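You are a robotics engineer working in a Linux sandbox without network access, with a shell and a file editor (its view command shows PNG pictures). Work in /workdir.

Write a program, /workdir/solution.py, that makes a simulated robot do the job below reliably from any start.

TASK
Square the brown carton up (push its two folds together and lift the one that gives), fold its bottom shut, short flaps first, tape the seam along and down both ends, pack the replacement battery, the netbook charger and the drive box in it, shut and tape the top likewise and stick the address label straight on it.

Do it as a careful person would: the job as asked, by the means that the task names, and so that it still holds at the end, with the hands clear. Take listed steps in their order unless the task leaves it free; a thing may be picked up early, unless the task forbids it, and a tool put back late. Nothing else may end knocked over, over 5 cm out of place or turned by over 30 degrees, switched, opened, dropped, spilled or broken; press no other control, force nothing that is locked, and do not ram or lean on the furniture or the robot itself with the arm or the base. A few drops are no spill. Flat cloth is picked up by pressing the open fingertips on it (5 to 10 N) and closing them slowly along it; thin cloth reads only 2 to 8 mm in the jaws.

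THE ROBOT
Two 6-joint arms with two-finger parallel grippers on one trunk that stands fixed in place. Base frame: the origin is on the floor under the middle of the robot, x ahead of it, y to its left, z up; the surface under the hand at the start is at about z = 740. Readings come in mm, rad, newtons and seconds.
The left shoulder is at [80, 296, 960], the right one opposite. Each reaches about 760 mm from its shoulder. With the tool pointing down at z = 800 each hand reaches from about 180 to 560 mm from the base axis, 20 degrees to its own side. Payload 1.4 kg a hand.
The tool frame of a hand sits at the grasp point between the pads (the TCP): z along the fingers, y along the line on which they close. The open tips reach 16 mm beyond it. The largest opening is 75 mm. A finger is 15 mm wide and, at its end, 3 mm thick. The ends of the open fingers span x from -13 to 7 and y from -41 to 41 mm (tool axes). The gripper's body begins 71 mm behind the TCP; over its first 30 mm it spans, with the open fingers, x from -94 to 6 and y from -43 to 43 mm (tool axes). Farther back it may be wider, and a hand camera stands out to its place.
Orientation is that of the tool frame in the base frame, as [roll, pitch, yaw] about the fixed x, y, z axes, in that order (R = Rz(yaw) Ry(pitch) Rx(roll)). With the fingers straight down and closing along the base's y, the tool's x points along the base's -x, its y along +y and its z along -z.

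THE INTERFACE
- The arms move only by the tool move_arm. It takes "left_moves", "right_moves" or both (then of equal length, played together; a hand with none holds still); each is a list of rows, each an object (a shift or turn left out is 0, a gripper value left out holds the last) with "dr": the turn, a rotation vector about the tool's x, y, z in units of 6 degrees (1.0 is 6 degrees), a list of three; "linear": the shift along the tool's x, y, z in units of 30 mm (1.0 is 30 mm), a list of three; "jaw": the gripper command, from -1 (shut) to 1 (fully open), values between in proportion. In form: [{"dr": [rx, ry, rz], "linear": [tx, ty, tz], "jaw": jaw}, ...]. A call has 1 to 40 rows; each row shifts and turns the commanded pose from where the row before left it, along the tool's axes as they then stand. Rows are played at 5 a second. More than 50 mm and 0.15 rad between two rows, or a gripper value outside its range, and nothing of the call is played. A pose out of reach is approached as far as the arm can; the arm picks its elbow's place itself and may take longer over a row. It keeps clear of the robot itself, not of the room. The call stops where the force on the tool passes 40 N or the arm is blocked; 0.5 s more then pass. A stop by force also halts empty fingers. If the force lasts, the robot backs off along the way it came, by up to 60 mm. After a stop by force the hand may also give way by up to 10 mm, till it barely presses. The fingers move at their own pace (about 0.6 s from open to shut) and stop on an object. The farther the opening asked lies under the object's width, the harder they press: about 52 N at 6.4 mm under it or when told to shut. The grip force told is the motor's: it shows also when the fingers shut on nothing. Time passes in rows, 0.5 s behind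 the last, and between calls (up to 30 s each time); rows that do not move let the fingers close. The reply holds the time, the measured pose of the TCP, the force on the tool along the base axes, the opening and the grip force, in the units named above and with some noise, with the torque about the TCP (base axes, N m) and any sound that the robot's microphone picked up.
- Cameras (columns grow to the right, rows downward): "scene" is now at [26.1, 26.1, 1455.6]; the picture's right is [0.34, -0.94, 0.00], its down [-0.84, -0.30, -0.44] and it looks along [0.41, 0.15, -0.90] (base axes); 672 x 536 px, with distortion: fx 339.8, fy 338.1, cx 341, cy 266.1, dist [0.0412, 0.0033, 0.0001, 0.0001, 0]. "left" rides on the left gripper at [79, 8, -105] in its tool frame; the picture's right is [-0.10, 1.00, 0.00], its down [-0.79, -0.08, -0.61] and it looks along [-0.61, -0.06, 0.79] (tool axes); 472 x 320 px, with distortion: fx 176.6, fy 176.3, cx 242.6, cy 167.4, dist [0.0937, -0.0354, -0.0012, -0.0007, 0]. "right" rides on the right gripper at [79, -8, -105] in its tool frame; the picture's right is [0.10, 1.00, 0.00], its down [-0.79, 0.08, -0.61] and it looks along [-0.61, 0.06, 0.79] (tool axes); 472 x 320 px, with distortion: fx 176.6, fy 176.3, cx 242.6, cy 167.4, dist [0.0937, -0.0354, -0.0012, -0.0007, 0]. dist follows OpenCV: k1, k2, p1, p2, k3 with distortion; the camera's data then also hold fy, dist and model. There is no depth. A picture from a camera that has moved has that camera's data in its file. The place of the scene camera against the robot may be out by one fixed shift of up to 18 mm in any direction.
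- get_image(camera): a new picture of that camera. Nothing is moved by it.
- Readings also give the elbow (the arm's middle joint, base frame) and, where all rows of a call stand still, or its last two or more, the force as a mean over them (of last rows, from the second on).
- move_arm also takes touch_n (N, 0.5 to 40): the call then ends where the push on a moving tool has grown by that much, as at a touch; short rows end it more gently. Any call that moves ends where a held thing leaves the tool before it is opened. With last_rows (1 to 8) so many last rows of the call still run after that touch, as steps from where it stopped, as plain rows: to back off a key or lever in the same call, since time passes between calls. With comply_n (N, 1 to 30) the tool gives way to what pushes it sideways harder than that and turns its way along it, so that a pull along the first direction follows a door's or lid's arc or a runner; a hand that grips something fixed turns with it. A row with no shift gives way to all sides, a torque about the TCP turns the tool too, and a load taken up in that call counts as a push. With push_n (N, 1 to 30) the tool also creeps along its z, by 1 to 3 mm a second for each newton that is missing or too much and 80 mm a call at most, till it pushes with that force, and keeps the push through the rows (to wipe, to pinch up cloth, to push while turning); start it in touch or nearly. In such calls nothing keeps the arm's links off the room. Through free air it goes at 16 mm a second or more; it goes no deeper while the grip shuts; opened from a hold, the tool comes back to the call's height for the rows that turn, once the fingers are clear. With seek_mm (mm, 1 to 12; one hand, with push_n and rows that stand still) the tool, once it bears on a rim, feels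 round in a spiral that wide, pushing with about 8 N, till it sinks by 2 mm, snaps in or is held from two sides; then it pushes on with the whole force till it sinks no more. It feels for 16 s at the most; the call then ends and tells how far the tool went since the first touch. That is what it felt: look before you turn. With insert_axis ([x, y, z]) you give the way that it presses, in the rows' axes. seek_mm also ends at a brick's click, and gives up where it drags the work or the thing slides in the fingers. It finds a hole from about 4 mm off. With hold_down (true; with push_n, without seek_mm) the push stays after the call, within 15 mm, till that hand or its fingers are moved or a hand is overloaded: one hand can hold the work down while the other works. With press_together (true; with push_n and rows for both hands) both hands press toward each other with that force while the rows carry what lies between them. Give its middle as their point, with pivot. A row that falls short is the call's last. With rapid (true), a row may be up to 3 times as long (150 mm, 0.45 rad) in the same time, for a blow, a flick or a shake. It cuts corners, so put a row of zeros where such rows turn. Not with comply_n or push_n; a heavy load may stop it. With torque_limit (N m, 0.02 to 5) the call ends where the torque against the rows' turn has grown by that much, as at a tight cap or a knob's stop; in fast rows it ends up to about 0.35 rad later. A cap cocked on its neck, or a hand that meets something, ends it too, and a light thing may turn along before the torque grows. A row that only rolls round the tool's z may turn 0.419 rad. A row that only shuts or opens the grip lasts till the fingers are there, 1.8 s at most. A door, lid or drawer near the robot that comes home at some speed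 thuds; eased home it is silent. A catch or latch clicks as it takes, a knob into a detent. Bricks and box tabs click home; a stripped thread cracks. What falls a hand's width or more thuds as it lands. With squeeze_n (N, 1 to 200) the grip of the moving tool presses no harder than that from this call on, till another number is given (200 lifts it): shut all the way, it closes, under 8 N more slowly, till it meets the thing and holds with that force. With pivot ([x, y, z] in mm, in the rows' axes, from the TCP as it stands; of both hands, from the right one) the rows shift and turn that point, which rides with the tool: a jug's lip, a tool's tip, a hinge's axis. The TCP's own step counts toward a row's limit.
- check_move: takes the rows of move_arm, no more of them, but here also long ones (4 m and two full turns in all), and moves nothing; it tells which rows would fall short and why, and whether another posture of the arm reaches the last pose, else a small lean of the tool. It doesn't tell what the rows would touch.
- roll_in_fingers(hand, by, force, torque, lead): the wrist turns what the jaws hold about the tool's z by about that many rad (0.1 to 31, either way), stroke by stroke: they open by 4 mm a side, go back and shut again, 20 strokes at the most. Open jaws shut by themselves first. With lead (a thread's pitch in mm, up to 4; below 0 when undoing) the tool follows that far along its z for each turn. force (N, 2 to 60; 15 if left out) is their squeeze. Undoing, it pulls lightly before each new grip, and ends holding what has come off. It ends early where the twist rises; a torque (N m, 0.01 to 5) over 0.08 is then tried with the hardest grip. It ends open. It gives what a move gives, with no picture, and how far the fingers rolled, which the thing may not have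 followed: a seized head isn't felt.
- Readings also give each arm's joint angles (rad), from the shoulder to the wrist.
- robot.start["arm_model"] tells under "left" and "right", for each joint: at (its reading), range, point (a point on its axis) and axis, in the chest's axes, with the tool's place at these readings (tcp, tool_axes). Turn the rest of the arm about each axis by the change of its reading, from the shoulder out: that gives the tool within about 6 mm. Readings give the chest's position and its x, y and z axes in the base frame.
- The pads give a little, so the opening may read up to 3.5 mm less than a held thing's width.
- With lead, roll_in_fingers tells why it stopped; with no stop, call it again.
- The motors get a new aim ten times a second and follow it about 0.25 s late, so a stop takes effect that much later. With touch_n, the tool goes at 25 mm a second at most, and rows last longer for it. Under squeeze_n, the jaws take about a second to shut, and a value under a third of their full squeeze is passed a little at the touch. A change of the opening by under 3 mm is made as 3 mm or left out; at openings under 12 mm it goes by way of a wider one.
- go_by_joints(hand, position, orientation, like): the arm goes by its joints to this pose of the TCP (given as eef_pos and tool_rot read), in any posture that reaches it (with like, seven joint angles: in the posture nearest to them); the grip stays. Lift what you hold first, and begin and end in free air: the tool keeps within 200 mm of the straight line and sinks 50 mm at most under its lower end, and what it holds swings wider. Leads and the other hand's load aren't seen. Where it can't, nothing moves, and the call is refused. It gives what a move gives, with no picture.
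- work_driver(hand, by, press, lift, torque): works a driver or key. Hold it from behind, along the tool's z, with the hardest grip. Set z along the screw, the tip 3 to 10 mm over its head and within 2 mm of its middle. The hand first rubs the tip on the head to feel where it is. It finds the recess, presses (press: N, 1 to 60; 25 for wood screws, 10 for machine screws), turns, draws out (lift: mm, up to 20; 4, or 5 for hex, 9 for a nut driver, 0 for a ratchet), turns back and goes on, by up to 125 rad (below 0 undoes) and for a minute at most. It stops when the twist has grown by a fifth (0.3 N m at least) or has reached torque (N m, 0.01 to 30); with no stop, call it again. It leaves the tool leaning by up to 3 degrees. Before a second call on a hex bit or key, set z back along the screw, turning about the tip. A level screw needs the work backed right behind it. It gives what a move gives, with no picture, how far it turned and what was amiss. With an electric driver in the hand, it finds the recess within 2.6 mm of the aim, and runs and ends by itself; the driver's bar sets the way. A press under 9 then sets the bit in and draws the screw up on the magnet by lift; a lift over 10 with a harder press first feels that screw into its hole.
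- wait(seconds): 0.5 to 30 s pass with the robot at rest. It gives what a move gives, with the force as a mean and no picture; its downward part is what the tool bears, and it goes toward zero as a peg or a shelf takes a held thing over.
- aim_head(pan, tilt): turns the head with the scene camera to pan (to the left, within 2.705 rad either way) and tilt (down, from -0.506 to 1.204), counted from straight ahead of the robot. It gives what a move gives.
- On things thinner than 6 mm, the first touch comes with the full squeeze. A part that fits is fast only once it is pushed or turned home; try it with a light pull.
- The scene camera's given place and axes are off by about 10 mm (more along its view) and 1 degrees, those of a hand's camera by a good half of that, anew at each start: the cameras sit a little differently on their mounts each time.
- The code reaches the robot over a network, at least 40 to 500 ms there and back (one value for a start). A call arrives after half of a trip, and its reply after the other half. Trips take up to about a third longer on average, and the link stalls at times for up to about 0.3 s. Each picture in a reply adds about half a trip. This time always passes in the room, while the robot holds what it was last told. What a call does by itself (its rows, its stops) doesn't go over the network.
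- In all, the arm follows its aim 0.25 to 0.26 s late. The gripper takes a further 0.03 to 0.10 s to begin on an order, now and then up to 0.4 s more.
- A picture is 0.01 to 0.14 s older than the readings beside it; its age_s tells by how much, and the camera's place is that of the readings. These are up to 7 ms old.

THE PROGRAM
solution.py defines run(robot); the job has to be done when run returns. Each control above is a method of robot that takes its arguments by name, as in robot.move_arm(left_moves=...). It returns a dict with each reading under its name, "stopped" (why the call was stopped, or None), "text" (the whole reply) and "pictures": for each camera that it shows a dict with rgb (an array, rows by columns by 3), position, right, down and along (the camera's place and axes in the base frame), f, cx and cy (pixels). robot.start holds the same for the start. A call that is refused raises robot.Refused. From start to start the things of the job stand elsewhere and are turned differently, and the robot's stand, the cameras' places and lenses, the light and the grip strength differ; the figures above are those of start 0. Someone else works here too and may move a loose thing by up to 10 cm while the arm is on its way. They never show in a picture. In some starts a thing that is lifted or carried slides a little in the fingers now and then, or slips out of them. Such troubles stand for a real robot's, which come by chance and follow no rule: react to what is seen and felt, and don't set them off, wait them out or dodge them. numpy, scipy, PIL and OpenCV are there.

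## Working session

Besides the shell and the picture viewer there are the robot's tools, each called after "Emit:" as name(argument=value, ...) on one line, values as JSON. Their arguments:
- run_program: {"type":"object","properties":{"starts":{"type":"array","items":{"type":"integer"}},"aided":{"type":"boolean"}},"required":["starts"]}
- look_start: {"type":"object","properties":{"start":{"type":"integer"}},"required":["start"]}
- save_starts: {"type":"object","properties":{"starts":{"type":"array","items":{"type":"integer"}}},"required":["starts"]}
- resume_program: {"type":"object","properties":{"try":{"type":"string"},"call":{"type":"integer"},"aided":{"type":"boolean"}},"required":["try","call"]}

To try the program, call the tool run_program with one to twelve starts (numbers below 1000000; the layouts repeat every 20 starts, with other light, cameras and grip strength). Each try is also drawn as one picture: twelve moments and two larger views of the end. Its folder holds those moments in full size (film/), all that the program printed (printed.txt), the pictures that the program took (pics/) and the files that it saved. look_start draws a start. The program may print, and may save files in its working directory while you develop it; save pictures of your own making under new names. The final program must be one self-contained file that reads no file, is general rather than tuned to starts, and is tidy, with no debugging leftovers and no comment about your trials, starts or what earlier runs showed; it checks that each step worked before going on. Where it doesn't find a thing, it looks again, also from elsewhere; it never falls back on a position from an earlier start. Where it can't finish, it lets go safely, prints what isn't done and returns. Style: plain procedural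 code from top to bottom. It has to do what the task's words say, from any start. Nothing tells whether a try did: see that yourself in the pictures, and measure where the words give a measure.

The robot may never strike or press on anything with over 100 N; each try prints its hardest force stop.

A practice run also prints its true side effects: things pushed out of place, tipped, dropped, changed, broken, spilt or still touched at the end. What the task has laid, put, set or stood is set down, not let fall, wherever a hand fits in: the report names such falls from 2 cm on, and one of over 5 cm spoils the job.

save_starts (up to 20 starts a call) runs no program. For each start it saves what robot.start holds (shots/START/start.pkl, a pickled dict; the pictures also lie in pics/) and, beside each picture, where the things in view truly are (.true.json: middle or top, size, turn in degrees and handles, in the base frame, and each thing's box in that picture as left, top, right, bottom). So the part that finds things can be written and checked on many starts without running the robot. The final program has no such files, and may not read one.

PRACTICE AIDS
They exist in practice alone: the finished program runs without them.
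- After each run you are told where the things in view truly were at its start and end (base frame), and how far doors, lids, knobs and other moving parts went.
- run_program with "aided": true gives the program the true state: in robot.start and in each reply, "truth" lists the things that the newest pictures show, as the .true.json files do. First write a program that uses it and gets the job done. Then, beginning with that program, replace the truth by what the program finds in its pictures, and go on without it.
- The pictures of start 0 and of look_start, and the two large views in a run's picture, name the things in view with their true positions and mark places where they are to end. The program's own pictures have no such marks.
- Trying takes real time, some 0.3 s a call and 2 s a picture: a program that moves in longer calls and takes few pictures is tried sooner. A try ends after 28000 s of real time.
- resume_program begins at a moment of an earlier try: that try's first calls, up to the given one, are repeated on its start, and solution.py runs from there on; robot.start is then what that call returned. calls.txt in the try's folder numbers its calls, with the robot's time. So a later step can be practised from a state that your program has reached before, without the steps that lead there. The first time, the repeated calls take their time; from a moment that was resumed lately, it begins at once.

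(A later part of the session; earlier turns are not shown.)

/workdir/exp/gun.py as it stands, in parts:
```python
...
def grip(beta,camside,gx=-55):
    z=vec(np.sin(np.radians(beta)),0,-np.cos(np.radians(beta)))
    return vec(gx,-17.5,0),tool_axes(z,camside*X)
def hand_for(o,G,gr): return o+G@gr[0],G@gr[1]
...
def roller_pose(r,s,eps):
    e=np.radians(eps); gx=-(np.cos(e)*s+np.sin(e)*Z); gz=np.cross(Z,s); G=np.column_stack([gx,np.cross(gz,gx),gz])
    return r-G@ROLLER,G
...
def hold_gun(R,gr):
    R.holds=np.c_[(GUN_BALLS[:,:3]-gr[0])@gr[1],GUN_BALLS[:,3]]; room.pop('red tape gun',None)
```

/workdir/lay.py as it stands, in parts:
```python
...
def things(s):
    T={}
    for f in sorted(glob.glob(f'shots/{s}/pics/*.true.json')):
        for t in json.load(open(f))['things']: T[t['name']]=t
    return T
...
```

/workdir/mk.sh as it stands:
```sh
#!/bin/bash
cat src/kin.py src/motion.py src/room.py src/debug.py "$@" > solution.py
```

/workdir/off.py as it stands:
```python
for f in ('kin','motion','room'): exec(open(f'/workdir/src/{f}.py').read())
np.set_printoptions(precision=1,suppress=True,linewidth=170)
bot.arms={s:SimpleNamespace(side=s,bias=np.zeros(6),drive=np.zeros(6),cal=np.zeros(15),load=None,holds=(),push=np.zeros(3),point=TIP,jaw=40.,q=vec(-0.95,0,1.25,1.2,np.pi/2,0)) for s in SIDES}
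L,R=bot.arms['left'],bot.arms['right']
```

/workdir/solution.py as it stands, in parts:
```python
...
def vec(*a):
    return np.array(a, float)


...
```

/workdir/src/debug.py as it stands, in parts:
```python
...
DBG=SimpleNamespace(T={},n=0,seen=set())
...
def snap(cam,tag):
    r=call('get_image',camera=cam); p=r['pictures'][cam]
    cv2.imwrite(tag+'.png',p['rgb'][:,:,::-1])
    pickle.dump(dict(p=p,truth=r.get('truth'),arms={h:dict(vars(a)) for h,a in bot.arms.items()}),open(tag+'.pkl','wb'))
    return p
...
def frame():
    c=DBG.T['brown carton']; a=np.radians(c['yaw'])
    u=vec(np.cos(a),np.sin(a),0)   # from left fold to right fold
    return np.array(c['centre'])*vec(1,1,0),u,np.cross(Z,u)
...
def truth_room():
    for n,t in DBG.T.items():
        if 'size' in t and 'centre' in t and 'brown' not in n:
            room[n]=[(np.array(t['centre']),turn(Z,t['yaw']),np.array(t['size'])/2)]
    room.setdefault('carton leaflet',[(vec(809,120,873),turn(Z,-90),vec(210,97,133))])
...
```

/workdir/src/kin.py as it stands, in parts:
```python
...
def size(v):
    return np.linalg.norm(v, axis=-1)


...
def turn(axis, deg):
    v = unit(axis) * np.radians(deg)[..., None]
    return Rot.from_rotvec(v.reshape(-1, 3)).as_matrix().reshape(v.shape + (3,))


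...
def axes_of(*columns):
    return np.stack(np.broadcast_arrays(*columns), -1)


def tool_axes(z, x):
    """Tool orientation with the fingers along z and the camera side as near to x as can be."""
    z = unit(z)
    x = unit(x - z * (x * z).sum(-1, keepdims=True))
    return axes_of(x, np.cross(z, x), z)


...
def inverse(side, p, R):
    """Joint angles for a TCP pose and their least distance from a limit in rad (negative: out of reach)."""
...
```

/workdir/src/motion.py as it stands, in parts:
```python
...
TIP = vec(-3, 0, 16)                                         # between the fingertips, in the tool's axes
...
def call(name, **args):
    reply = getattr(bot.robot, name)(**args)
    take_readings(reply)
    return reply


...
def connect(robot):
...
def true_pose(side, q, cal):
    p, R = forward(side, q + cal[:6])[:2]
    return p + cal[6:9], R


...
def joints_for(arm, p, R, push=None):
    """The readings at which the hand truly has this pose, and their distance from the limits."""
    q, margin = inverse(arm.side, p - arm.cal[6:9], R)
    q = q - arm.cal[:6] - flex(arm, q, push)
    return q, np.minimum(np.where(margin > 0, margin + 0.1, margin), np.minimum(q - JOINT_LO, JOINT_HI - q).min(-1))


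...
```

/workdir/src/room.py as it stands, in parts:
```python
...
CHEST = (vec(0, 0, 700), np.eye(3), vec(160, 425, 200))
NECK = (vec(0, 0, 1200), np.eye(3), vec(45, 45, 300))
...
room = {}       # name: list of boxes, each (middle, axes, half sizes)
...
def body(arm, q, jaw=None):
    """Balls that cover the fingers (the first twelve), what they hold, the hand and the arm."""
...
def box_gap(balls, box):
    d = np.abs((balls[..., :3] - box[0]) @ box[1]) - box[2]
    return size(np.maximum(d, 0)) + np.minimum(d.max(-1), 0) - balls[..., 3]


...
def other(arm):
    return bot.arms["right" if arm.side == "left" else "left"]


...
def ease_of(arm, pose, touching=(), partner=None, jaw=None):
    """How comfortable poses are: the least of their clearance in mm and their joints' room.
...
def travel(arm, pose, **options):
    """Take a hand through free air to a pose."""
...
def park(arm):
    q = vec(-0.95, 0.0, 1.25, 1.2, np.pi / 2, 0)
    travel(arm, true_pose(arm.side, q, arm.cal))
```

```bash
cd /workdir && cat > scan9.py <<'E'
exec(open('off.py').read()); exec(open('exp/gun.py').read())
K=np.array([(-125,-45,72),(-125,12,68),(-55,12,64),(30,12,54),(100,12,44),(125,12,44),(125,-48,44)])
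R.jaw=22; PARK=body(L,vec(-1.3,0,1.25,1.2,np.pi/2,0))
TOOLS=np.array([tool_axes(turn(Z,az)@turn(Y,-tilt)@-Z,turn(Z,az)@turn(Y,-tilt)@turn(Z,roll)@X) for tilt in (0,20,35,50,62)
       for az in (range(0,360,30) if tilt else (0,)) for roll in range(0,360,45)])
G=[]
for beta in (0,15,30,45):
    gr=grip(beta,1,-50); hold_gun(R,gr); G.append((beta,gr,R.holds))
def stack(P): return np.array([p for p,_ in P]),np.array([r for _,r in P])
def ev(xc,yc,az,top):
    s=turn(Z,az)@X; n=np.cross(s,Z); c=vec(xc,yc,0); best=(-9,)
    C=np.column_stack([s,-n,Z]); room['carton']=[(c+Z*(top+740)/2,C,vec(113,73,(top-740)/2))]
    for beta,gr,R.holds in G:
        P=stack([hand_for(*roller_pose(c+s*k[0]+Z*(top+k[1]),s,k[2]),gr) for k in K])
        e=ease_of(R,P,('carton','table'),PARK).min()
        if e<max(best[0],5): continue
        B=body(R,joints_for(R,*P)[0])
        T=np.array([tool_axes(-Z-s*np.tan(np.radians(t)),s*k) for t in (15,25,37,50,60) for k in (1,-1)])
        h1=max(ease_of(L,(c+s*a+Z*top-T@TIP,T),('carton',),B[:3].reshape(-1,4),40).max() for a in (40,70))
        h2=max(ease_of(L,(c+s*a+n*52+Z*top-TOOLS@TIP,TOOLS),('carton',),B[4:].reshape(-1,4),0).max() for a in (-40,20,70))
        best=max(best,(round(min(e,h1,h2)),beta,round(e),round(h1),round(h2)))
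    return best
if __name__=='__main__':
  for xc in (340,380,420,460,500):
    print('x',xc)
    for yc in (-240,-160,-80,0,80):
        res=[]
        for az in range(75,181,15):
            a,b=ev(xc,yc,az,905),ev(xc,yc,az,835)
            if max(a[0],b[0])>3: res.append('%d:%s/%s'%(az,a[0],b[0])+('(b%d %d %d %d)'%a[1:] if len(a)>1 else ''))
        if res: print('   y',yc,*res)
E
time python3 scan9.py
```

```text
x 340
   y -240 120:5/-9(b0 5 47 16) 150:9/-9(b15 22 9 51)
   y -160 165:14/-9(b15 15 14 63)
   y -80 180:14/-9(b15 14 22 65)
x 380
   y -240 135:25/-9(b15 25 43 37) 150:29/15(b30 37 29 46)
   y -160 135:7/-9(b0 7 43 35) 165:17/-9(b30 32 17 60) 180:11/-9(b45 30 11 64)
   y -80 180:16/-9(b30 28 16 63)
x 420
   y -240 135:20/22(b45 29 47 20) 150:32/29(b45 32 43 38) 165:31/17(b45 31 36 42)
   y -160 135:22/14(b0 23 47 22) 150:21/10(b15 21 47 46) 165:34/23(b45 34 35 57) 180:23/7(b45 23 35 60)
   y -80 135:5/12(b45 9 47 5) 150:22/-9(b0 22 47 52) 165:20/11(b15 20 35 56) 180:32/18(b45 32 35 64)
   y 0 150:16/11(b0 16 47 34) 165:22/9(b0 22 35 61) 180:20/16(b15 20 35 62)
   y 80 165:25/11(b0 25 35 46) 180:27/24(b15 27 35 56)
x 460
   y -240 135:20/20(b45 58 47 20) 150:33/27(b45 47 47 33) 165:24/14(b45 24 39 41)
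   y -160 135:19/20(b30 43 47 19) 150:37/33(b30 42 47 37) 165:36/21(b45 36 47 45) 180:14/13(b30 14 29 58)
   y -80 135:2/5(b30 31 49 2) 150:40/29(b15 40 50 45) 165:39/24(b30 39 46 51) 180:25/18(b30 25 52 56)
   y 0 150:28/23(b0 42 48 28) 165:39/27(b15 39 50 56) 180:24/29(b15 24 52 61)
   y 80 165:42/28(b0 43 48 42) 180:32/32(b0 32 48 56)
x 500
   y -240 150:15/15(b45 29 47 15) 165:21/14(b15 21 38 30)
   y -160 135:19/19(b30 70 48 19) 150:34/37(b30 44 47 34) 165:30/23(b30 30 47 41) 180:-9/15
   y -80 150:37/37(b30 55 47 37) 165:34/42(b30 34 47 42) 180:15/17(b15 15 51 56)
   y 0 150:24/25(b0 43 48 24) 165:43/43(b15 43 49 43) 180:19/23(b0 19 47 56)
   y 80 165:39/41(b0 44 48 39) 180:28/28(b0 28 48 56)
real	0m9.918s
user	0m9.384s
sys	0m0.720s
```

```bash
cd /workdir && cat > scan10.py <<'E'
exec(open('off.py').read())
PARK={a.side:body(other(a),vec(-1.3,0,1.25,1.2,np.pi/2,0)) for a in (L,R)}
def fork(arm,c,u,psi,al,ro,off):
    w=np.cross(Z,u); H=c-w*45+Z*884.5+u*off
    room['carton']=[(c+Z*813,np.column_stack([u,w,Z]),vec(113,116,73))]
    M=turn(u,-psi); T=M@tool_axes(w*np.cos(np.radians(al))+u*np.sin(np.radians(al)),u*ro); a,b=M@w,M@Z
    p1=H-w*14+Z*4-16*a-37.5*b
    P=np.array([p1,p1-a*50,p1+b*36+Z*15,p1+b*36+Z*65])
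    return ease_of(arm,(P,np.array([T]*4)),('carton',),PARK[arm.side],75)
if __name__=='__main__':
  for yaw in (-110,-90,-65,-45,-20,0):
    u=turn(Z,yaw)@X; print('yaw',yaw)
    for xc in (250,290,330,370,410):
        res=[]
        for yc in (-150,-75,0,100):
            best=max((round(fork(arm,vec(xc,yc,0),u,psi,0,ro,off).min()),arm.side[0],psi,ro,off) for arm in (L,R) for psi in (45,50,55) for ro in (1,-1) for off in (-20,0,20))
            res.append('%4d:%3d %s%d %2d %3d'%((yc,)+best))
        print('  x',xc,*res)
  u=-Y
  for xc in (250,290,330,370):
    for arm in (L,R):
      for ro in (1,-1):
        w=X;c=vec(xc,0,0);H=c-w*45+Z*884.5;M=turn(u,-50); T=M@tool_axes(w,u*ro); a,b=M@w,M@Z; p1=H-w*14+Z*4-16*a-37.5*b
        q,m=joints_for(arm,p1,T); B=body(arm,q,75); print(xc,arm.side,ro,np.degrees(q).round(),round(np.degrees(m)),box_gap(B,CHEST).min().round(),box_gap(B,CHEST).argmin(),box_gap(B,NECK).min().round(),box_gap(B,NECK).argmin())
E
time python3 scan10.py
```

```text
yaw -110
  x 250 -150:-39 r55  1 -20  -75:-39 r55  1 -20    0:-39 r55  1 -20  100:-40 l55 -1 -20
  x 290 -150:-22 r55  1 -20  -75:-22 r55  1 -20    0:-22 r55  1 -20  100:-30 l55 -1  20
  x 330 -150:  0 r55  1 -20  -75:  0 r55  1 -20    0:  0 r55  1 -20  100:  1 l55  1 -20
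  x 370 -150: 33 r55  1 -20  -75: 33 r55  1 -20    0: 27 l55 -1 -20  100: 27 l55 -1 -20
  x 410 -150: 47 l55 -1   0  -75: 46 l55 -1   0    0: 46 l55 -1   0  100: 45 l55 -1  20
yaw -90
  x 250 -150:-48 r55  1  20  -75:-50 l55 -1  20    0:-56 r55  1   0  100:-50 r55  1   0
  x 290 -150:-30 l55 -1 -20  -75:-30 r55  1  20    0:-30 r55  1  20  100:-30 r55  1  20
  x 330 -150:-18 l55 -1 -20  -75:-18 l55 -1  20    0:-18 r55  1  20  100:-18 r55  1  20
  x 370 -150: 19 r55  1  20  -75: 19 r55  1  20    0: 19 r55  1  20  100: 19 r55  1  20
  x 410 -150: 45 r55  1  20  -75: 45 r55  1  20    0: 45 r55  1  20  100: 45 l55 -1  20
yaw -65
  x 250 -150:-39 r55 -1  20  -75:-40 r55  1  20    0:-45 l55 -1 -20  100:-39 l55 -1  20
  x 290 -150:-18 r55 -1  20  -75:-18 r55 -1  20    0:-22 l55 -1   0  100:-18 l55 -1  20
  x 330 -150:  9 r55 -1  20  -75:  9 r55 -1  20    0:  1 r55 -1  20  100:  8 l55 -1  20
  x 370 -150: 24 r55 -1  20  -75: 29 r55 -1   0    0: 28 r55  1  20  100: 33 l55 -1   0
  x 410 -150: 34 r55 -1  20  -75: 46 r55  1   0    0: 46 r55  1  20  100: 46 r55  1  20
yaw -45
  x 250 -150:-19 r55 -1  20  -75:-18 r55 -1  20    0:-18 r55 -1  20  100:-18 r55 -1  20
  x 290 -150: 12 r55 -1  20  -75: 12 r55 -1  20    0: 12 r55 -1  20  100: 12 r55 -1  20
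  x 330 -150: 34 r55 -1  20  -75: 30 r55 -1  20    0: 37 r55 -1  20  100: 34 r55 -1  20
  x 370 -150: 45 r55 -1  20  -75: 42 r55 -1  20    0: 46 r55 -1  20  100: 43 r55  1  20
  x 410 -150: 46 r55 -1  20  -75: 46 r55 -1  20    0: 46 r55  1 -20  100: 46 r55  1  20
yaw -20
  x 250 -150: 42 r55 -1  20  -75: 37 r55 -1  20    0: 39 r55 -1  20  100: 42 r55 -1  20
  x 290 -150: 46 r55 -1  20  -75: 46 r55 -1  20    0: 46 r55 -1  20  100: 46 r55 -1  20
  x 330 -150: 46 r55 -1  20  -75: 46 r55 -1  20    0: 46 r55 -1  20  100: 46 r55 -1  20
  x 370 -150: 46 r55 -1  20  -75: 46 r55 -1  20    0: 46 r55 -1  20  100: 46 r55 -1  20
  x 410 -150: 46 r55 -1  20  -75: 46 r55 -1  20    0: 46 r55 -1  20  100: 46 r55 -1  20
yaw 0
  x 250 -150: 30 r55 -1  20  -75: 46 r55 -1  20    0: 46 r55 -1  20  100: 46 r55 -1  20
  x 290 -150: 31 r55 -1   0  -75: 46 r55 -1  20    0: 46 r55 -1  20  100: 46 r55 -1  20
  x 330 -150: 30 r55 -1   0  -75: 46 r55 -1 -20    0: 46 r55 -1  20  100: 46 r55 -1  20
  x 370 -150: 28 r55 -1 -20  -75: 43 r55 -1 -20    0: 47 r55 -1  20  100: 47 r55 -1  20
  x 410 -150: 24 r55 -1 -20  -75: 40 r50 -1 -20    0: 47 r55 -1 -20  100: 47 r55 -1   0
250 left 1 [  93.    7.  131.   44.  130. -176.] -58 -48.0 1 -42.0 23
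250 left -1 [ 92.  24. 109.  49. 130.   3.] 39 -48.0 7 -40.0 23
250 right 1 [ 92.  24. 109.  49. 130.   3.] 39 -48.0 1 -40.0 23
250 right -1 [  93.    7.  131.   44.  130. -176.] -58 -48.0 7 -42.0 23
290 left 1 [ 84.   5. 133.  36. 130. 173.] -55 -39.0 3 -2.0 23
290 left -1 [ 86.  23. 111.  43. 130.  -5.] 45 -39.0 9 -8.0 25
290 right 1 [ 86.  23. 111.  43. 130.  -5.] 45 -39.0 3 -8.0 25
290 right -1 [ 84.   5. 133.  36. 130. 173.] -55 -39.0 9 -2.0 23
330 left 1 [ 76.   5. 134.  29. 129. 162.] -44 -21.0 4 36.0 23
330 left -1 [ 79.  22. 112.  37. 129. -14.] 49 -21.0 10 23.0 26
330 right 1 [ 79.  22. 112.  37. 129. -14.] 49 -21.0 4 23.0 26
330 right -1 [ 76.   5. 134.  29. 129. 162.] -44 -21.0 10 36.0 23
370 left 1 [ 68.   6. 133.  22. 127. 152.] -34 19.0 4 69.0 24
370 left -1 [ 73.  23. 111.  32. 128. -22.] 50 19.0 10 47.0 26
370 right 1 [ 73.  23. 111.  32. 128. -22.] 50 19.0 4 47.0 26
370 right -1 [ 68.   6. 133.  22. 127. 152.] -34 19.0 10 69.0 24
real	0m3.359s
user	0m3.294s
sys	0m0.089s
```

```bash
cd /workdir
cat src/cam0.py src/edge0.py cal2.py; tail -3 runs/042_start3/calls.txt; ls runs/042_start3 | head -30; ls runs/006_start3 | head -40
```

```text
def project(cam, P):
    d = (np.atleast_2d(P) - cam["position"]) @ np.column_stack([cam["right"], cam["down"], cam["along"]])
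    z = np.maximum(d[:, 2], 1e-3)
    x, y = d[:, 0] / z, d[:, 1] / z
    k1, k2, p1, p2, k3 = cam["dist"]
    r2 = np.minimum(x * x + y * y, 4.0)
    g = 1 + r2 * (k1 + r2 * (k2 + r2 * k3))
    return np.column_stack([cam["cx"] + cam["f"] * (x * g + 2 * p1 * x * y + p2 * (r2 + 2 * x * x)),
                            cam["cy"] + cam["fy"] * (y * g + p1 * (r2 + 2 * y * y) + 2 * p2 * x * y)])

class Cam:
    def __init__(s, pic):
        s.p = np.array(pic["position"], float)
        s.R = Rot.from_matrix(np.column_stack([pic["right"], pic["down"], pic["along"]])).as_matrix()
        s.f = vec(pic["f"], pic["fy"]); s.c = vec(pic["cx"], pic["cy"]); s.dist = np.array(pic["dist"])
        s.rgb = pic["rgb"]
        im = cv2.GaussianBlur(s.rgb.astype(np.float32), (0, 0), 0.7) + 8
        s.feat = np.dstack([im.mean(2), np.log(im[..., 1] / im[..., 2]), np.log(im[..., 0] / im[..., 1])]).astype(np.float32)

def proj(cam, pose, P):
    d = (P - pose[0]) @ pose[1]
    z = np.maximum(d[:, 2], 1e-3)
    x, y = d[:, 0] / z, d[:, 1] / z
    k1, k2, p1, p2, k3 = cam.dist
    r2 = np.minimum(x * x + y * y, 3.0)
    g = 1 + r2 * (k1 + r2 * (k2 + r2 * k3))
    return cam.c + cam.f * np.column_stack([x * g + 2 * p1 * x * y + p2 * (r2 + 2 * x * x), y * g + p1 * (r2 + 2 * y * y) + 2 * p2 * x * y])

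def rays(cam, pose, uv):
    K=np.array([[cam.f[0],0,cam.c[0]],[0,cam.f[1],cam.c[1]],[0,0,1]])
    xy=cv2.undistortPointsIter(np.array(uv,float).reshape(-1,1,2),K,cam.dist,None,None,(3,30,1e-6)).reshape(-1,2)
    d=np.c_[xy,np.ones(len(xy))]@pose[1].T
    return d/np.linalg.norm(d,axis=1)[:,None]

def seg(a, b, out, kind, step=6, trim=3):
    L = np.linalg.norm(b - a); n = max(2, int(L / step))
    t = (b - a) / L
    u = np.linspace(trim, L - trim, n)[:, None]
    return np.hstack([a + u * t, np.tile(np.r_[t, out, kind], (n, 1))])

def box_outline(c, R, size, eye, kind, rnd=0.0):
    s = np.array(size) / 2 - rnd; e = R.T @ (eye - c); S = []
    for ax in range(3):
        i, j = [k for k in range(3) if k != ax]
        for a in (-1, 1):
            for b in (-1, 1):
                if (a * e[i] > s[i]) == (b * e[j] > s[j]): continue
                v = np.zeros(3); v[i] = a * s[i]; v[j] = b * s[j]; d = np.zeros(3); d[ax] = s[ax]
                n = unit(np.cross(d, e - v)); n *= np.sign(n @ v)
                S.append(seg(c + R @ (v - d + n * rnd), c + R @ (v + d + n * rnd), R @ n, kind))
    return np.vstack(S)

def hidden(eye, P, boxes, slack=2.5):
    h = np.zeros(len(P), bool)
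    for c, R, size in boxes:
        o = R.T @ (eye - c); d = (P - eye) @ R; L = np.linalg.norm(d, axis=1); d = d / L[:, None]
        d = np.where(abs(d) < 1e-9, 1e-9, d); s = np.array(size) / 2
        t1, t2 = (-s - o) / d, (s - o) / d
        a, b = np.minimum(t1, t2).max(1), np.maximum(t1, t2).min(1)
        h |= (a < b) & (b > 0) & (a < L - slack)
    return h

def responses(cam, uv, nrm, kind, r):
    s = np.arange(-r - 1, r + 2, dtype=np.float32)
    tan = np.column_stack([-nrm[:, 1], nrm[:, 0]]); prof = 0
    for o in (-2, 0, 2):
        g = (uv + o * tan)[:, None, :] + s[None, :, None] * nrm[:, None, :]
        prof = prof + cv2.remap(cam.feat, g[..., 0].astype(np.float32), g[..., 1].astype(np.float32), cv2.INTER_LINEAR, borderMode=cv2.BORDER_REPLICATE) / 3
    d = prof[:, 2:] - prof[:, :-2]
    from scipy.ndimage import maximum_filter1d
    d[..., 0] /= maximum_filter1d(prof[..., 0], 9, axis=1)[:, 1:-1]
    W = KINDS[kind.astype(int)]
    signed = (d * W[:, None, :3]).sum(2)
    anyw = np.sqrt(d[..., 0] ** 2 + 4 * d[..., 1] ** 2 + 4 * d[..., 2] ** 2)
    return signed + W[:, 3:4] * anyw

KINDS = np.array([[1, 0.3, 0, 0], [-1, 0, 0, 0], [0.3, 4, -2, 0.3], [0, 0, 0, 1], [0, 0, -1, 0], [0, 1.5, 0, 0]], float)
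DARK, BRIGHT, CARD, ANY, RED, BLUE = range(6)

def measure(cam, pose, S, r, mask=None):
    uv = proj(cam, pose, S[:, :3]); t = proj(cam, pose, S[:, :3] + S[:, 3:6] * 0.5) - uv
    n = np.column_stack([t[:, 1], -t[:, 0]]); ln = np.linalg.norm(n, axis=1); n /= ln[:, None] + 1e-9
    n *= np.sign(((proj(cam, pose, S[:, :3] + S[:, 6:9] * 0.5) - uv) * n).sum(1) + 1e-9)[:, None]
    H, W = cam.rgb.shape[:2]
    d=(S[:, :3] - pose[0]) @ pose[1]
    ok = (uv[:, 0] > 4) & (uv[:, 0] < W - 5) & (uv[:, 1] > 4) & (uv[:, 1] < H - 5) & (d[:,2] > 0.5*np.linalg.norm(d,axis=1))
    if mask is not None:
        i = np.clip(uv.round().astype(int), 0, [W - 1, H - 1]); ok &= mask[i[:, 1], i[:, 0]] == 0
    if not ok.any(): return np.zeros(0,int),np.zeros((0,2)),np.zeros((0,2)),np.zeros(0)
    idx = np.nonzero(ok)[0]; uv, n, ln = uv[idx], n[idx], ln[idx]
    E = responses(cam, uv, n, S[idx, 9], r)
    s = np.arange(-r, r + 1)
    k = np.clip((E * np.exp(-0.5 * (s / (0.8 * r)) ** 2)).argmax(1), 1, 2 * r - 1); a = np.arange(len(k))
    for _ in range(2): k=np.clip(k+np.argmax(np.column_stack([E[a,k-1],E[a,k],E[a,k+1]]),1)-1,1,2*r-1)
    l, m, rr = E[a, k - 1], E[a, k], E[a, k + 1]
    off = s[k] + np.clip(0.5 * (l - rr) / np.minimum(l - 2 * m + rr, -1e-6), -1, 1)
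    w = np.clip((m - 0.04) / 0.15, 0, 1) * (m >= l) * (m >= rr) * np.minimum(1, ln * 2 * 6 / 4)
    return idx, uv + off[:, None] * n, n, w
exec(open('cal1.py').read().split('for s in (14,3)')[0])
def fwd2(h,q,dl):
    s = 1 if h == "left" else -1
    p, R = vec(60, 300 * s, 960), _rz(-s * q[0])
    for step, a in ((vec(20, 0, 0), q[1]), (vec(0, 0, 264+dl[0]), q[2] - np.pi / 2), (vec(245+dl[1], 0, 60), q[3])):
        p = p + R @ step
        R = R @ _ry(a)
    p = p + R @ vec(74+dl[2], 0, 0)
    R = R @ _rz(s * (q[4] - np.pi / 2))
    R = R @ _rx(-s * q[5])
    return p + R @ vec(166.3, 0, -44), R @ TOOL0
r_=lambda a,b:list(range(a,b))
for s in (14,3):
  O=pickle.load(open(f'tmp/cal_{s}.pkl','rb'))
  for h in SIDES:
    D=[o for o in O if o['h']==h and o['g']>0.62*o['n'] and o['g']>120]
    M=[]
    for o in D:
        p,R,_,_=forward(h,o['q']); M.append(np.r_[R.T@(o['rep'][0]-p),rotvec(R.T@o['rep'][1])]); o['G']=grav(h,o['q'])
    M=np.array(M); m0=M.mean(0)
    print(s,h)
    for name,free in (('-',[]),('baseT',r_(27,30)),('baseR',r_(24,27)),('base',r_(24,30)),('len',r_(30,33)),('baseT+c',r_(27,30)+r_(13,17)),('baseT+c+len',r_(27,33)+r_(13,17))):
        free=r_(0,12)+free
        def res(y,raw=False):
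            x=np.zeros(36);x[free]=y; out=[]
            for o in D:
                q=o['q']+x[:6]+x[12:18]*o['G']+x[18:24]*np.tanh(o['G']/0.1)
                p,R=fwd2(h,q,x[30:33]*1000)
                B=Rot.from_rotvec(x[24:27]).as_matrix(); o0=vec(60,300 if h=='left' else -300,920); p=o0+B@(p-o0)+x[27:30]*1000; R=B@R
                cp=p+R@(m0[:3]+x[6:9]*1000); cR=R@Rot.from_rotvec(x[9:12]).as_matrix()@Rot.from_rotvec(m0[3:]).as_matrix()
                e=np.r_[rotvec(o['true'][1]@cR.T),o['true'][0]-cp]
                if raw: out.append(e)
                else: out+=list(np.linalg.solve(np.linalg.cholesky(o['C']+np.diag([2e-3]*3+[0.5]*3)**2),e))
            return np.array(out) if raw else np.r_[out,y/0.1]
        r=least_squares(res,np.zeros(len(free)),loss='soft_l1'); e=res(r.x,True)
        x=np.zeros(36);x[free]=r.x
        print('  %-12s %.0f'%(name,r.cost),np.degrees(x[:6]).round(1),(x[6:9]*1000).round(0),np.degrees(x[9:12]).round(1),'B',np.degrees(x[24:27]).round(1),(x[27:33]*1000).round(0),np.degrees(x[13:17]).round(2))
242 459.1 s move_arm
243 459.2 s get_image
244 459.3 s get_image
calls.txt
ck_a.pkl
ck_b.pkl
ck_c.pkl
ck_d.pkl
film
film.png
l0.pkl
l0.png
l1.pkl
l1.png
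l2.pkl
l2.png
pics
printed.txt
s1.pkl
s1.png
s2.pkl
s2.png
s3.pkl
s3.png
solution.py
calls.txt
film
film.png
left00.pkl
left00.png
left00_fit.jpg
left01.pkl
left01.png
left01_fit.jpg
left02.pkl
left02.png
left02_fit.jpg
left03.pkl
left03.png
left03_fit.jpg
left04.pkl
left04.png
left04_fit.jpg
left05.pkl
left05.png
left05_fit.jpg
left06.pkl
left06.png
left06_fit.jpg
left07.pkl
left07.png
left07_fit.jpg
left08.pkl
left08.png
left08_fit.jpg
left09.pkl
left09.png
left09_fit.jpg
left10.pkl
left10.png
left10_fit.jpg
left11.pkl
left11.png
left11_fit.jpg
left12.pkl
```

```bash
cd /workdir && cat montage.py && python3 montage.py tmp/m.png 4 0.5 $(for s in 1 2 4 5 6 7 8 9 10 11 12 13; do echo shots/$s/pics/000_scene.png; done)
```

```text
import sys,cv2,numpy as np
def montage(files,out,cols=3,scale=1.0,labels=None):
    ims=[cv2.imread(f) if isinstance(f,str) else f for f in files]
    ims=[cv2.resize(i,None,fx=scale,fy=scale,interpolation=cv2.INTER_AREA if scale<1 else cv2.INTER_CUBIC) for i in ims]
    h=max(i.shape[0] for i in ims);w=max(i.shape[1] for i in ims)
    rows=(len(ims)+cols-1)//cols
    M=np.zeros((rows*h,cols*w,3),np.uint8)
    for k,i in enumerate(ims):
        r,c=divmod(k,cols); M[r*h:r*h+i.shape[0],c*w:c*w+i.shape[1]]=i
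        t=labels[k] if labels else (files[k].split('/')[-1] if isinstance(files[k],str) else str(k))
        cv2.putText(M,t,(c*w+4,r*h+14),0,0.45,(0,255,255),1)
    cv2.imwrite(out,M)
if __name__=='__main__':
    montage(sys.argv[4:],sys.argv[1],int(sys.argv[2]),float(sys.argv[3]))
```

View /workdir/tmp/m.png

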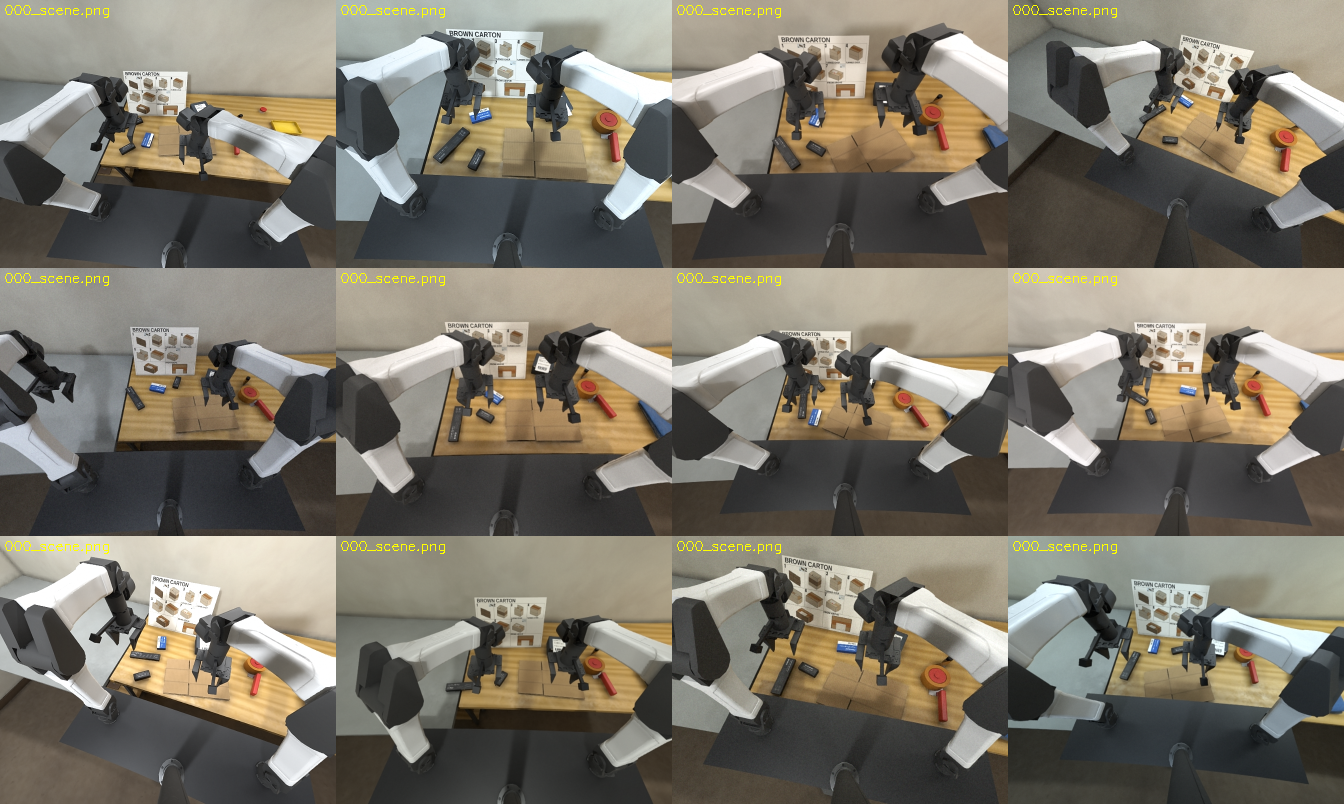

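```bash
cd /workdir && cat cal0.py cal1.py | head -120; ls runs
```

```text
exec(open('dev.py').read()); exec(open('src/edge0.py').read())
from scipy.optimize import least_squares
def gripper_mask(run,h):
    ims=np.array([cv2.imread(f).astype(float).mean(2) for f in glob.glob(f'runs/{run}/{h}??.png')])
    m=(np.percentile(ims,70,axis=0)<85).astype(np.uint8)
    return cv2.dilate(m,np.ones((11,11)))
def world(T,eye):
    S=[];B=[]
    for n,kind,rnd in (('replacement battery',DARK,2),('netbook charger',DARK,3),('drive box',BLUE,0.5),('label feeder',DARK,3)):
        t=T[n]; c=np.array(t['centre'],float);R=turn(Z,t['yaw']);sz=list(t['size'])
        if n=='label feeder': sz[2]=74; 
        S.append(box_outline(c,R,sz,eye,kind,rnd)); B.append((c,R,np.array(sz)-4))
    t=T['address label'];c=np.array(t['centre'],float);R=turn(Z,t['yaw'])
    S.append(box_outline(c,R,(76,114,0.1),eye,BRIGHT)); B.append((c,R,(80,118,0.5)))
    t=T['brown carton'];R=turn(Z,t['yaw']);c=np.array(t['centre'],float)
    S.append(box_outline(c+R@vec(140,0,9),R,(216,233,3),eye,CARD)[::1]); S.append(box_outline(c+R@vec(-40,0,5),R,(136,226,3),eye,CARD))
    S=np.vstack(S); l=(S[:,:3]-c)@R
    S=S[~((S[:,9]==CARD)&(abs(l[:,1])<110))]
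    E=[]
    for sg in(-1,1):
        E.append(seg(c+R@vec(32,sg*48,10.5),c+R@vec(32,sg*114,10.5),R@X,DARK)) if 0 else None
    for x,z,o in((-110,1,-1),(251,8,1)):
        E.append(seg(c+R@vec(x,-110,z),c+R@vec(x,110,z),R@X*o,ANY))
    S=np.vstack([S]+E)
    return S[~hidden(eye,S[:,:3],B)]
def moved(pose,x): return pose[0]+x[3:],Rot.from_rotvec(x[:3]).as_matrix()@pose[1]
def fit(cam,pose,T,mask,radii=(10,6,4,3,3)):
    x=np.zeros(6)
    for r in radii:
        S=world(T,moved(pose,x)[0]); idx,tg,n,w=measure(cam,moved(pose,x),S,r,mask); P=S[idx,:3]
        f=lambda x: np.r_[((proj(cam,moved(pose,x),P)-tg)*n).sum(1)*np.sqrt(w),x[:3]/0.1,x[3:]/20]
        o=least_squares(f,x,loss='cauchy',f_scale=max(0.5,r/8),x_scale=[.01]*3+[3]*3); x=o.x
    e=o.fun[:-6]; good=(abs(e)<0.7)&(w>0.3)
    return moved(pose,x),good.sum(),len(e),np.linalg.inv(o.jac.T@o.jac),S
def coarse(cam,pose,T,mask):
    best=None
    for a in np.radians([-5,-2.5,0,2.5,5]):
      for b in np.radians([-5,-2.5,0,2.5,5]):
        p=moved(pose,np.r_[pose[1]@vec(a,b,0),0,0,0]); r=fit(cam,p,T,mask,(7,4,3))
        if best is None or r[1]>best[1]: best=r
    return fit(cam,best[0],T,mask,(3,3))
if __name__=='__main__':
  for run,s in (('006_start14',14),('006_start3',3)):
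    T=truth0(s); out=[]
    for h in SIDES:
        mask=gripper_mask(run,h)
        for f in sorted(glob.glob(f'runs/{run}/{h}??.pkl')):
            d=pickle.load(open(f,'rb')); cam=Cam(d['p']); pose=(cam.p,cam.R)
            p,g,n,C,S=coarse(cam,pose,T,mask)
            out.append(dict(h=h,f=f,rep=pose,true=p,g=g,n=n,C=C,q=np.array(d['r'][h+'_joint angles'])[[0,1,3,4,5,6]]))
            im=cv2.resize(cam.rgb[:,:,::-1],None,fx=2,fy=2)
            for u in proj(cam,p,S[:,:3]): cv2.circle(im,tuple(np.clip(u*2+0.5,-9,9999).astype(int)),1,(0,255,0),-1)
            cv2.imwrite(f.replace('.pkl','_fit.jpg'),im)
    pickle.dump(out,open(f'tmp/cal_{s}.pkl','wb'))
exec(open('dev.py').read())
from scipy.optimize import least_squares
def grav(h,q):
    p,R,pts,ax=forward(h,q)
    ms=[(1.4,(pts[1]+pts[2])/2),(1.0,(pts[2]+pts[3])/2),(0.45,(pts[3]+pts[4])/2),(0.4,pts[4]),(0.7,p+R@vec(-35,0,-95))]
    tau=np.zeros(6)
    for k,(m,c) in enumerate(ms):
        for j in range(k+2): tau[j]+=np.cross((c-pts[j])/1000,-9.81*m*Z)@ax[j]
    return tau
for s in (14,3):
  O=pickle.load(open(f'tmp/cal_{s}.pkl','rb'))
  for h in SIDES:
    D=[o for o in O if o['h']==h and o['g']>0.62*o['n'] and o['g']>120]
    # reported mount
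    M=[]
    for o in D:
        p,R,_,_=forward(h,o['q']); M.append(np.r_[R.T@(o['rep'][0]-p),rotvec(R.T@o['rep'][1])]); o['G']=grav(h,o['q'])
    M=np.array(M); m0=M.mean(0)
    print(s,h,len(D),'mount',m0,M.std(0))
    for name,free in (('offs+mount',list(range(12))),('+compl',list(range(18))),('+base',list(range(12))+list(range(24,30))),('+compl+base',list(range(18))+list(range(24,30))),('+gain',list(range(12))+list(range(30,36))),('+compl+back',list(range(24)))):
        def res(y,raw=False):
            x=np.zeros(36);x[free]=y; out=[]
            for o in D:
                q=o['q']+x[:6]+x[12:18]*o['G']+x[18:24]*np.tanh(o['G']/0.1)+x[30:36]*o['q']
                p,R,_,_=forward(h,q)
                B=Rot.from_rotvec(x[24:27]).as_matrix(); o0=vec(60,300 if h=='left' else -300,920); p=o0+B@(p-o0)+x[27:30]*1000; R=B@R
                cp=p+R@(m0[:3]+x[6:9]*1000); cR=R@Rot.from_rotvec(x[9:12]).as_matrix()@Rot.from_rotvec(m0[3:]).as_matrix()
                e=np.r_[rotvec(o['true'][1]@cR.T),o['true'][0]-cp]
                if raw: out.append(e)
                else: out+=list(np.linalg.solve(np.linalg.cholesky(o['C']+np.diag([2e-3]*3+[0.5]*3)**2),e))
            return np.array(out) if raw else np.r_[out,y/0.1]
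        r=least_squares(res,np.zeros(len(free)),loss='soft_l1'); e=res(r.x,True)
        x=np.zeros(36);x[free]=r.x
        print('  %-12s cost %.0f'%(name,r.cost),'med rot',np.degrees(np.median(abs(e[:,:3]),0)),'pos',np.median(abs(e[:,3:]),0))
        if name in('offs+mount','+compl'): print('       off',np.degrees(x[:6]),'mount',x[6:9]*1000,np.degrees(x[9:12]),'compl',np.degrees(x[12:18]))
002_start6
003_start0
004_start14
005_start14
006_start14
006_start3
007_start3
008_start3
009_start3
010_start3
011_start3
012_start3
013_start3
014_start3
015_start3
016_start3
017_start3
018_start3
019_start3
020_start3
021_start3
022_start3
023_start3
024_start3
025_start3
026_start3
027_start3
028_start3
029_start14
030_start14
031_start3
032_start3
033_start3
034_start3
035_start3
036_start3
037_start3
038_start3
039_start3
040_start3
041_start3
042_start3
043_start3
```

```bash
cd /workdir && cat dev.py rect.py | head -60; python3 montage.py tmp/m.png 2 1.45 runs/006_start3/right03.png runs/006_start3/right07.png runs/006_start14/right05.png runs/006_start14/left02.png
```

```text
import sys,pickle,json,glob
sys.path.insert(0,'src')
exec(open('src/kin.py').read()); exec(open('src/cam0.py').read())
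from montage import montage
np.set_printoptions(precision=2,suppress=True,linewidth=160)
def corners(t):
    s=np.array(t['size'])/2; R=turn(Z,t['yaw'])
    return np.array([np.array(t['centre'])+R@(s*vec(a,b,c)) for a in(-1,1) for b in(-1,1) for c in(-1,1)])
def jac(h,q):
    p,R,pts,ax=forward(h,q)
    return np.vstack([np.cross(ax,p-pts).T/1000,ax.T])
def box_edges(c,R,s):
    s=np.array(s)/2;E=[]
    for ax in range(3):
        o=[i for i in range(3) if i!=ax]
        for a in(-1,1):
            for b_ in(-1,1):
                v=np.zeros(3);v[o[0]]=a*s[o[0]];v[o[1]]=b_*s[o[1]];d=np.zeros(3);d[ax]=s[ax]
                E.append((c+R@(v-d),c+R@(v+d)))
    return E
def draw(cam,E,k=2,col=(0,255,0),im=None):
    if im is None: im=cv2.resize(cam['rgb'][:,:,::-1],None,fx=k,fy=k,interpolation=cv2.INTER_CUBIC)
    for a,b in E:
        P=np.linspace(a,b,10)
        if ((P-cam['position'])@cam['along']).min()<20: continue
        u=(project(cam,P)+0.5)*k-0.5
        if abs(u).max()>5000: continue
        cv2.polylines(im,[(u*16).astype(np.int32)],False,col,1,cv2.LINE_AA,4)
    return im
def truth0(s):
    T={}
    for c in ('scene','left','right'):
        for t in json.load(open(f'shots/{s%20}/pics/000_{c}.true.json'))['things']: T[t['name']]=t
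    return T
import pickle,sys
exec(open('src/kin.py').read()); exec(open('src/motion.py').read())
def load(path):
    d=pickle.load(open(path,'rb')); return d
def handcam(d,side):
    a=SimpleNamespace(**d['arms'][side]); p,R=pose_of(a); pic=d['p']
    p0,R0=forward(side,a.q)[:2]
    C=np.column_stack([pic['right'],pic['down'],pic['along']])
    m=R0.T@(np.array(pic['position'])-p0); M=R0.T@C
    return p+R@(m+a.cal[9:12]), R@Rot.from_rotvec(a.cal[12:15]).as_matrix()@M, pic
def proj(cam,P):
    p,C,pic=cam; Q=(P-p)@C
    K=np.array([[pic['f'],0,pic['cx']],[0,pic.get('fy',pic['f']),pic['cy']],[0,0,1]])
    x=Q[...,:2]/Q[...,2:3]; r2=(x**2).sum(-1,keepdims=True); k=pic.get('dist',[0]*5)
    f=1+k[0]*r2+k[1]*r2**2+k[4]*r2**3
    xd=x*f+np.stack([2*k[2]*x[...,0]*x[...,1]+k[3]*(r2[...,0]+2*x[...,0]**2),k[2]*(r2[...,0]+2*x[...,1]**2)+2*k[3]*x[...,0]*x[...,1]],-1)
    uv=xd*K[[0,1],[0,1]]+K[:2,2]
    uv[(Q[...,2]<1)|(r2[...,0]>3.3)]=-99
    return uv
def rectify(cam,o,ex,ey,xr,yr,s=3,grid=10):
    xs=np.arange(xr[0],xr[1],1/s); ys=np.arange(yr[1],yr[0],-1/s)
    P=o+xs[None,:,None]*ex+ys[:,None,None]*ey
    uv=proj(cam,P).astype('f4')
    im=cv2.remap(np.ascontiguousarray(cam[2]['rgb'][:,:,::-1]),uv[...,0],uv[...,1],cv2.INTER_CUBIC)
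    for x in range(int(np.ceil(xr[0]/grid))*grid,xr[1],grid):
        for y in range(int(np.ceil(yr[0]/grid))*grid,yr[1],grid):
```

View /workdir/tmp/m.png

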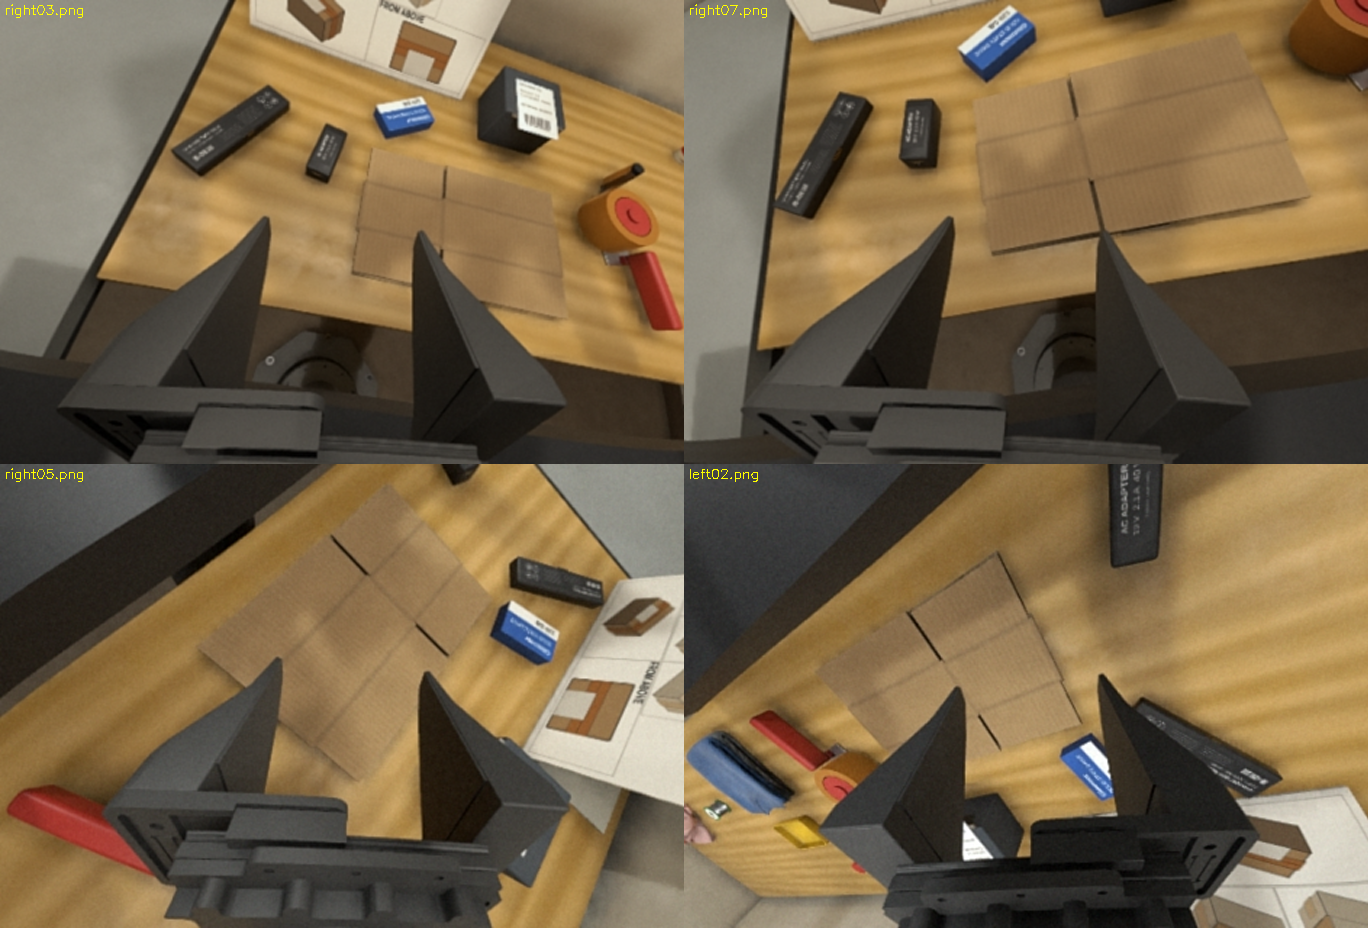

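```bash
cd /workdir && cat > exp/collect.py <<'E'
MOUNT = {side: (vec(79, 8 * s, -105), axes_of(vec(-0.10 * s, 1, 0), vec(-0.79, -0.08 * s, -0.61), vec(-0.61, -0.06 * s, 0.79)))
         for side, s in (("left", 1), ("right", -1))}
def survey_poses(arm, targets, count):
    q = np.random.default_rng(1).uniform([-0.3, -0.1, 0.6, -0.3, 0.6, -1.8], [1.3, 1.1, 2.1, 1.4, 2.55, 1.8], (12000, 6))
    p, R = true_pose(arm.side, q, arm.cal)
    d = (targets - (p + R @ MOUNT[arm.side][0])[:, None]) @ (R @ MOUNT[arm.side][1])
    u, v = d[..., 0] / np.maximum(d[..., 2], 1), d[..., 1] / np.maximum(d[..., 2], 1)
    seen = (np.abs(u) < 1.05) & (v > -0.75) & ((v < -0.05) | ((np.abs(u) > 0.35 + v * 1.1) & (v < 0.6)))
    worth = (seen * np.minimum(1, 330 / size(d))).sum(1) * (ease_of(arm, (p, R)) > 40) * (p[:, 2] > 850)
    best = np.argsort(-worth)[:250]
    chosen = [best[0]]
    while len(chosen) < count:
        apart = size((q[best, None] - q[chosen]) * vec(2, 2, 2, 1.5, 1.5, 0.7)).min(1)
        chosen.append(best[np.argmax(apart * worth[best])])
    order = [chosen.pop(0)]
    while chosen:
        order.append(chosen.pop(int(np.argmin(size(q[chosen] - q[order[-1]])))))
    return list(zip(p[order], R[order]))
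def run(robot):
    L,R=connect(robot)
    for t in robot.start.get('truth') or []: DBG.T[t['name']]=t
    call('aim_head',pan=0,tilt=1.0)
    room['all']=[(vec(450,0,740),np.eye(3),vec(400,700,85))]; room['carton leaflet']=[(vec(800,150,873),np.eye(3),vec(190,300,133))]
    for a in (L,R): park(a)
    call('wait',seconds=0.6); snap('scene','scene0'); room.clear(); truth_room()
    T=DBG.T; P=[]
    for n in ('replacement battery','netbook charger','drive box','label feeder','red tape gun'):
        if n in T: P+=[np.array(T[n]['centre'],float)]*2
    c,u,w=frame(); P+=[c+u*a+w*b+Z*745 for a in (-110,250) for b in (-110,110)]
    for a in (L,R):
        for i,pose in enumerate(survey_poses(a,np.array(P),9)):
            travel(a,pose); call('wait',seconds=0.5); snap(a.side,'%s%d'%(a.side,i))
            if i in (2,6): snap('scene','scene_%s%d'%(a.side,i))
        park(a)
    pickle.dump(DBG.T,open('T.pkl','wb'))
E
./mk.sh exp/collect.py && python3 - <<'E'
exec(open('off.py').read()); exec(open('exp/collect.py').read()); exec(open('lay.py').read().split("if __name__")[0])
import time
T=things(3); P=[np.array(T[n]['centre'],float) for n in ('replacement battery','netbook charger','drive box','label feeder','red tape gun')]*2+[vec(420+a,-30+b,745) for a in(-110,110) for b in (110,-250)]
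room['carton leaflet']=[(vec(809,120,873),turn(Z,-90),vec(210,97,133))]
for a in (L,R):
    t=time.time()
    for p in survey_poses(a,np.array(P),9): print(p[0].round(),np.degrees(inverse(a.side,*p)[0]).round())
    print(time.time()-t)
E
```

```text
[447. 203. 856.] [ -6.  37. 101.  32.  38.   7.]
[ 356.   85. 1041.] [24.  0. 97. 51. 73. 39.]
[460. 123. 875.] [ 18.  17. 119.   6.  87.  53.]
[327. -15. 951.] [ 52.   1. 120.  21. 110.  86.]
[454. -28. 912.] [ 51.  41.  73.  46. 140.  71.]
[441.  33. 874.] [ 52.  45.  80.  46. 130. -55.]
[ 325.    4. 1027.] [ 72.  11. 107.  39. 144. -85.]
[485. 120. 902.] [ 28.  19. 107.  22.  88. -79.]
[520. 191. 871.] [ 10.  41.  74.  57.  65. -88.]
0.5559713840484619
[381.  55. 925.] [ 50.  30.  81.  47. 110.  64.]
[361. -26. 915.] [ 46.   9. 115.  23. 109.  49.]
[428. -49. 862.] [ 51.  28. 119. -13. 136. -12.]
[ 297.  -66. 1073.] [ 73.   1. 105.  61. 142. -71.]
[ 351. -380.  983.] [-11.  -2. 106.  59.  88. -37.]
[476. -56. 858.] [ 21.  28. 114.  -4.  49. -58.]
[ 645. -353.  878.] [-15.  51.  68.  28.  37. -85.]
[512.  -4. 930.] [21. 47. 60. 45. 59. 39.]
[ 478.  103. 1002.] [31. 34. 91. -7. 55. 86.]
0.3706347942352295
```

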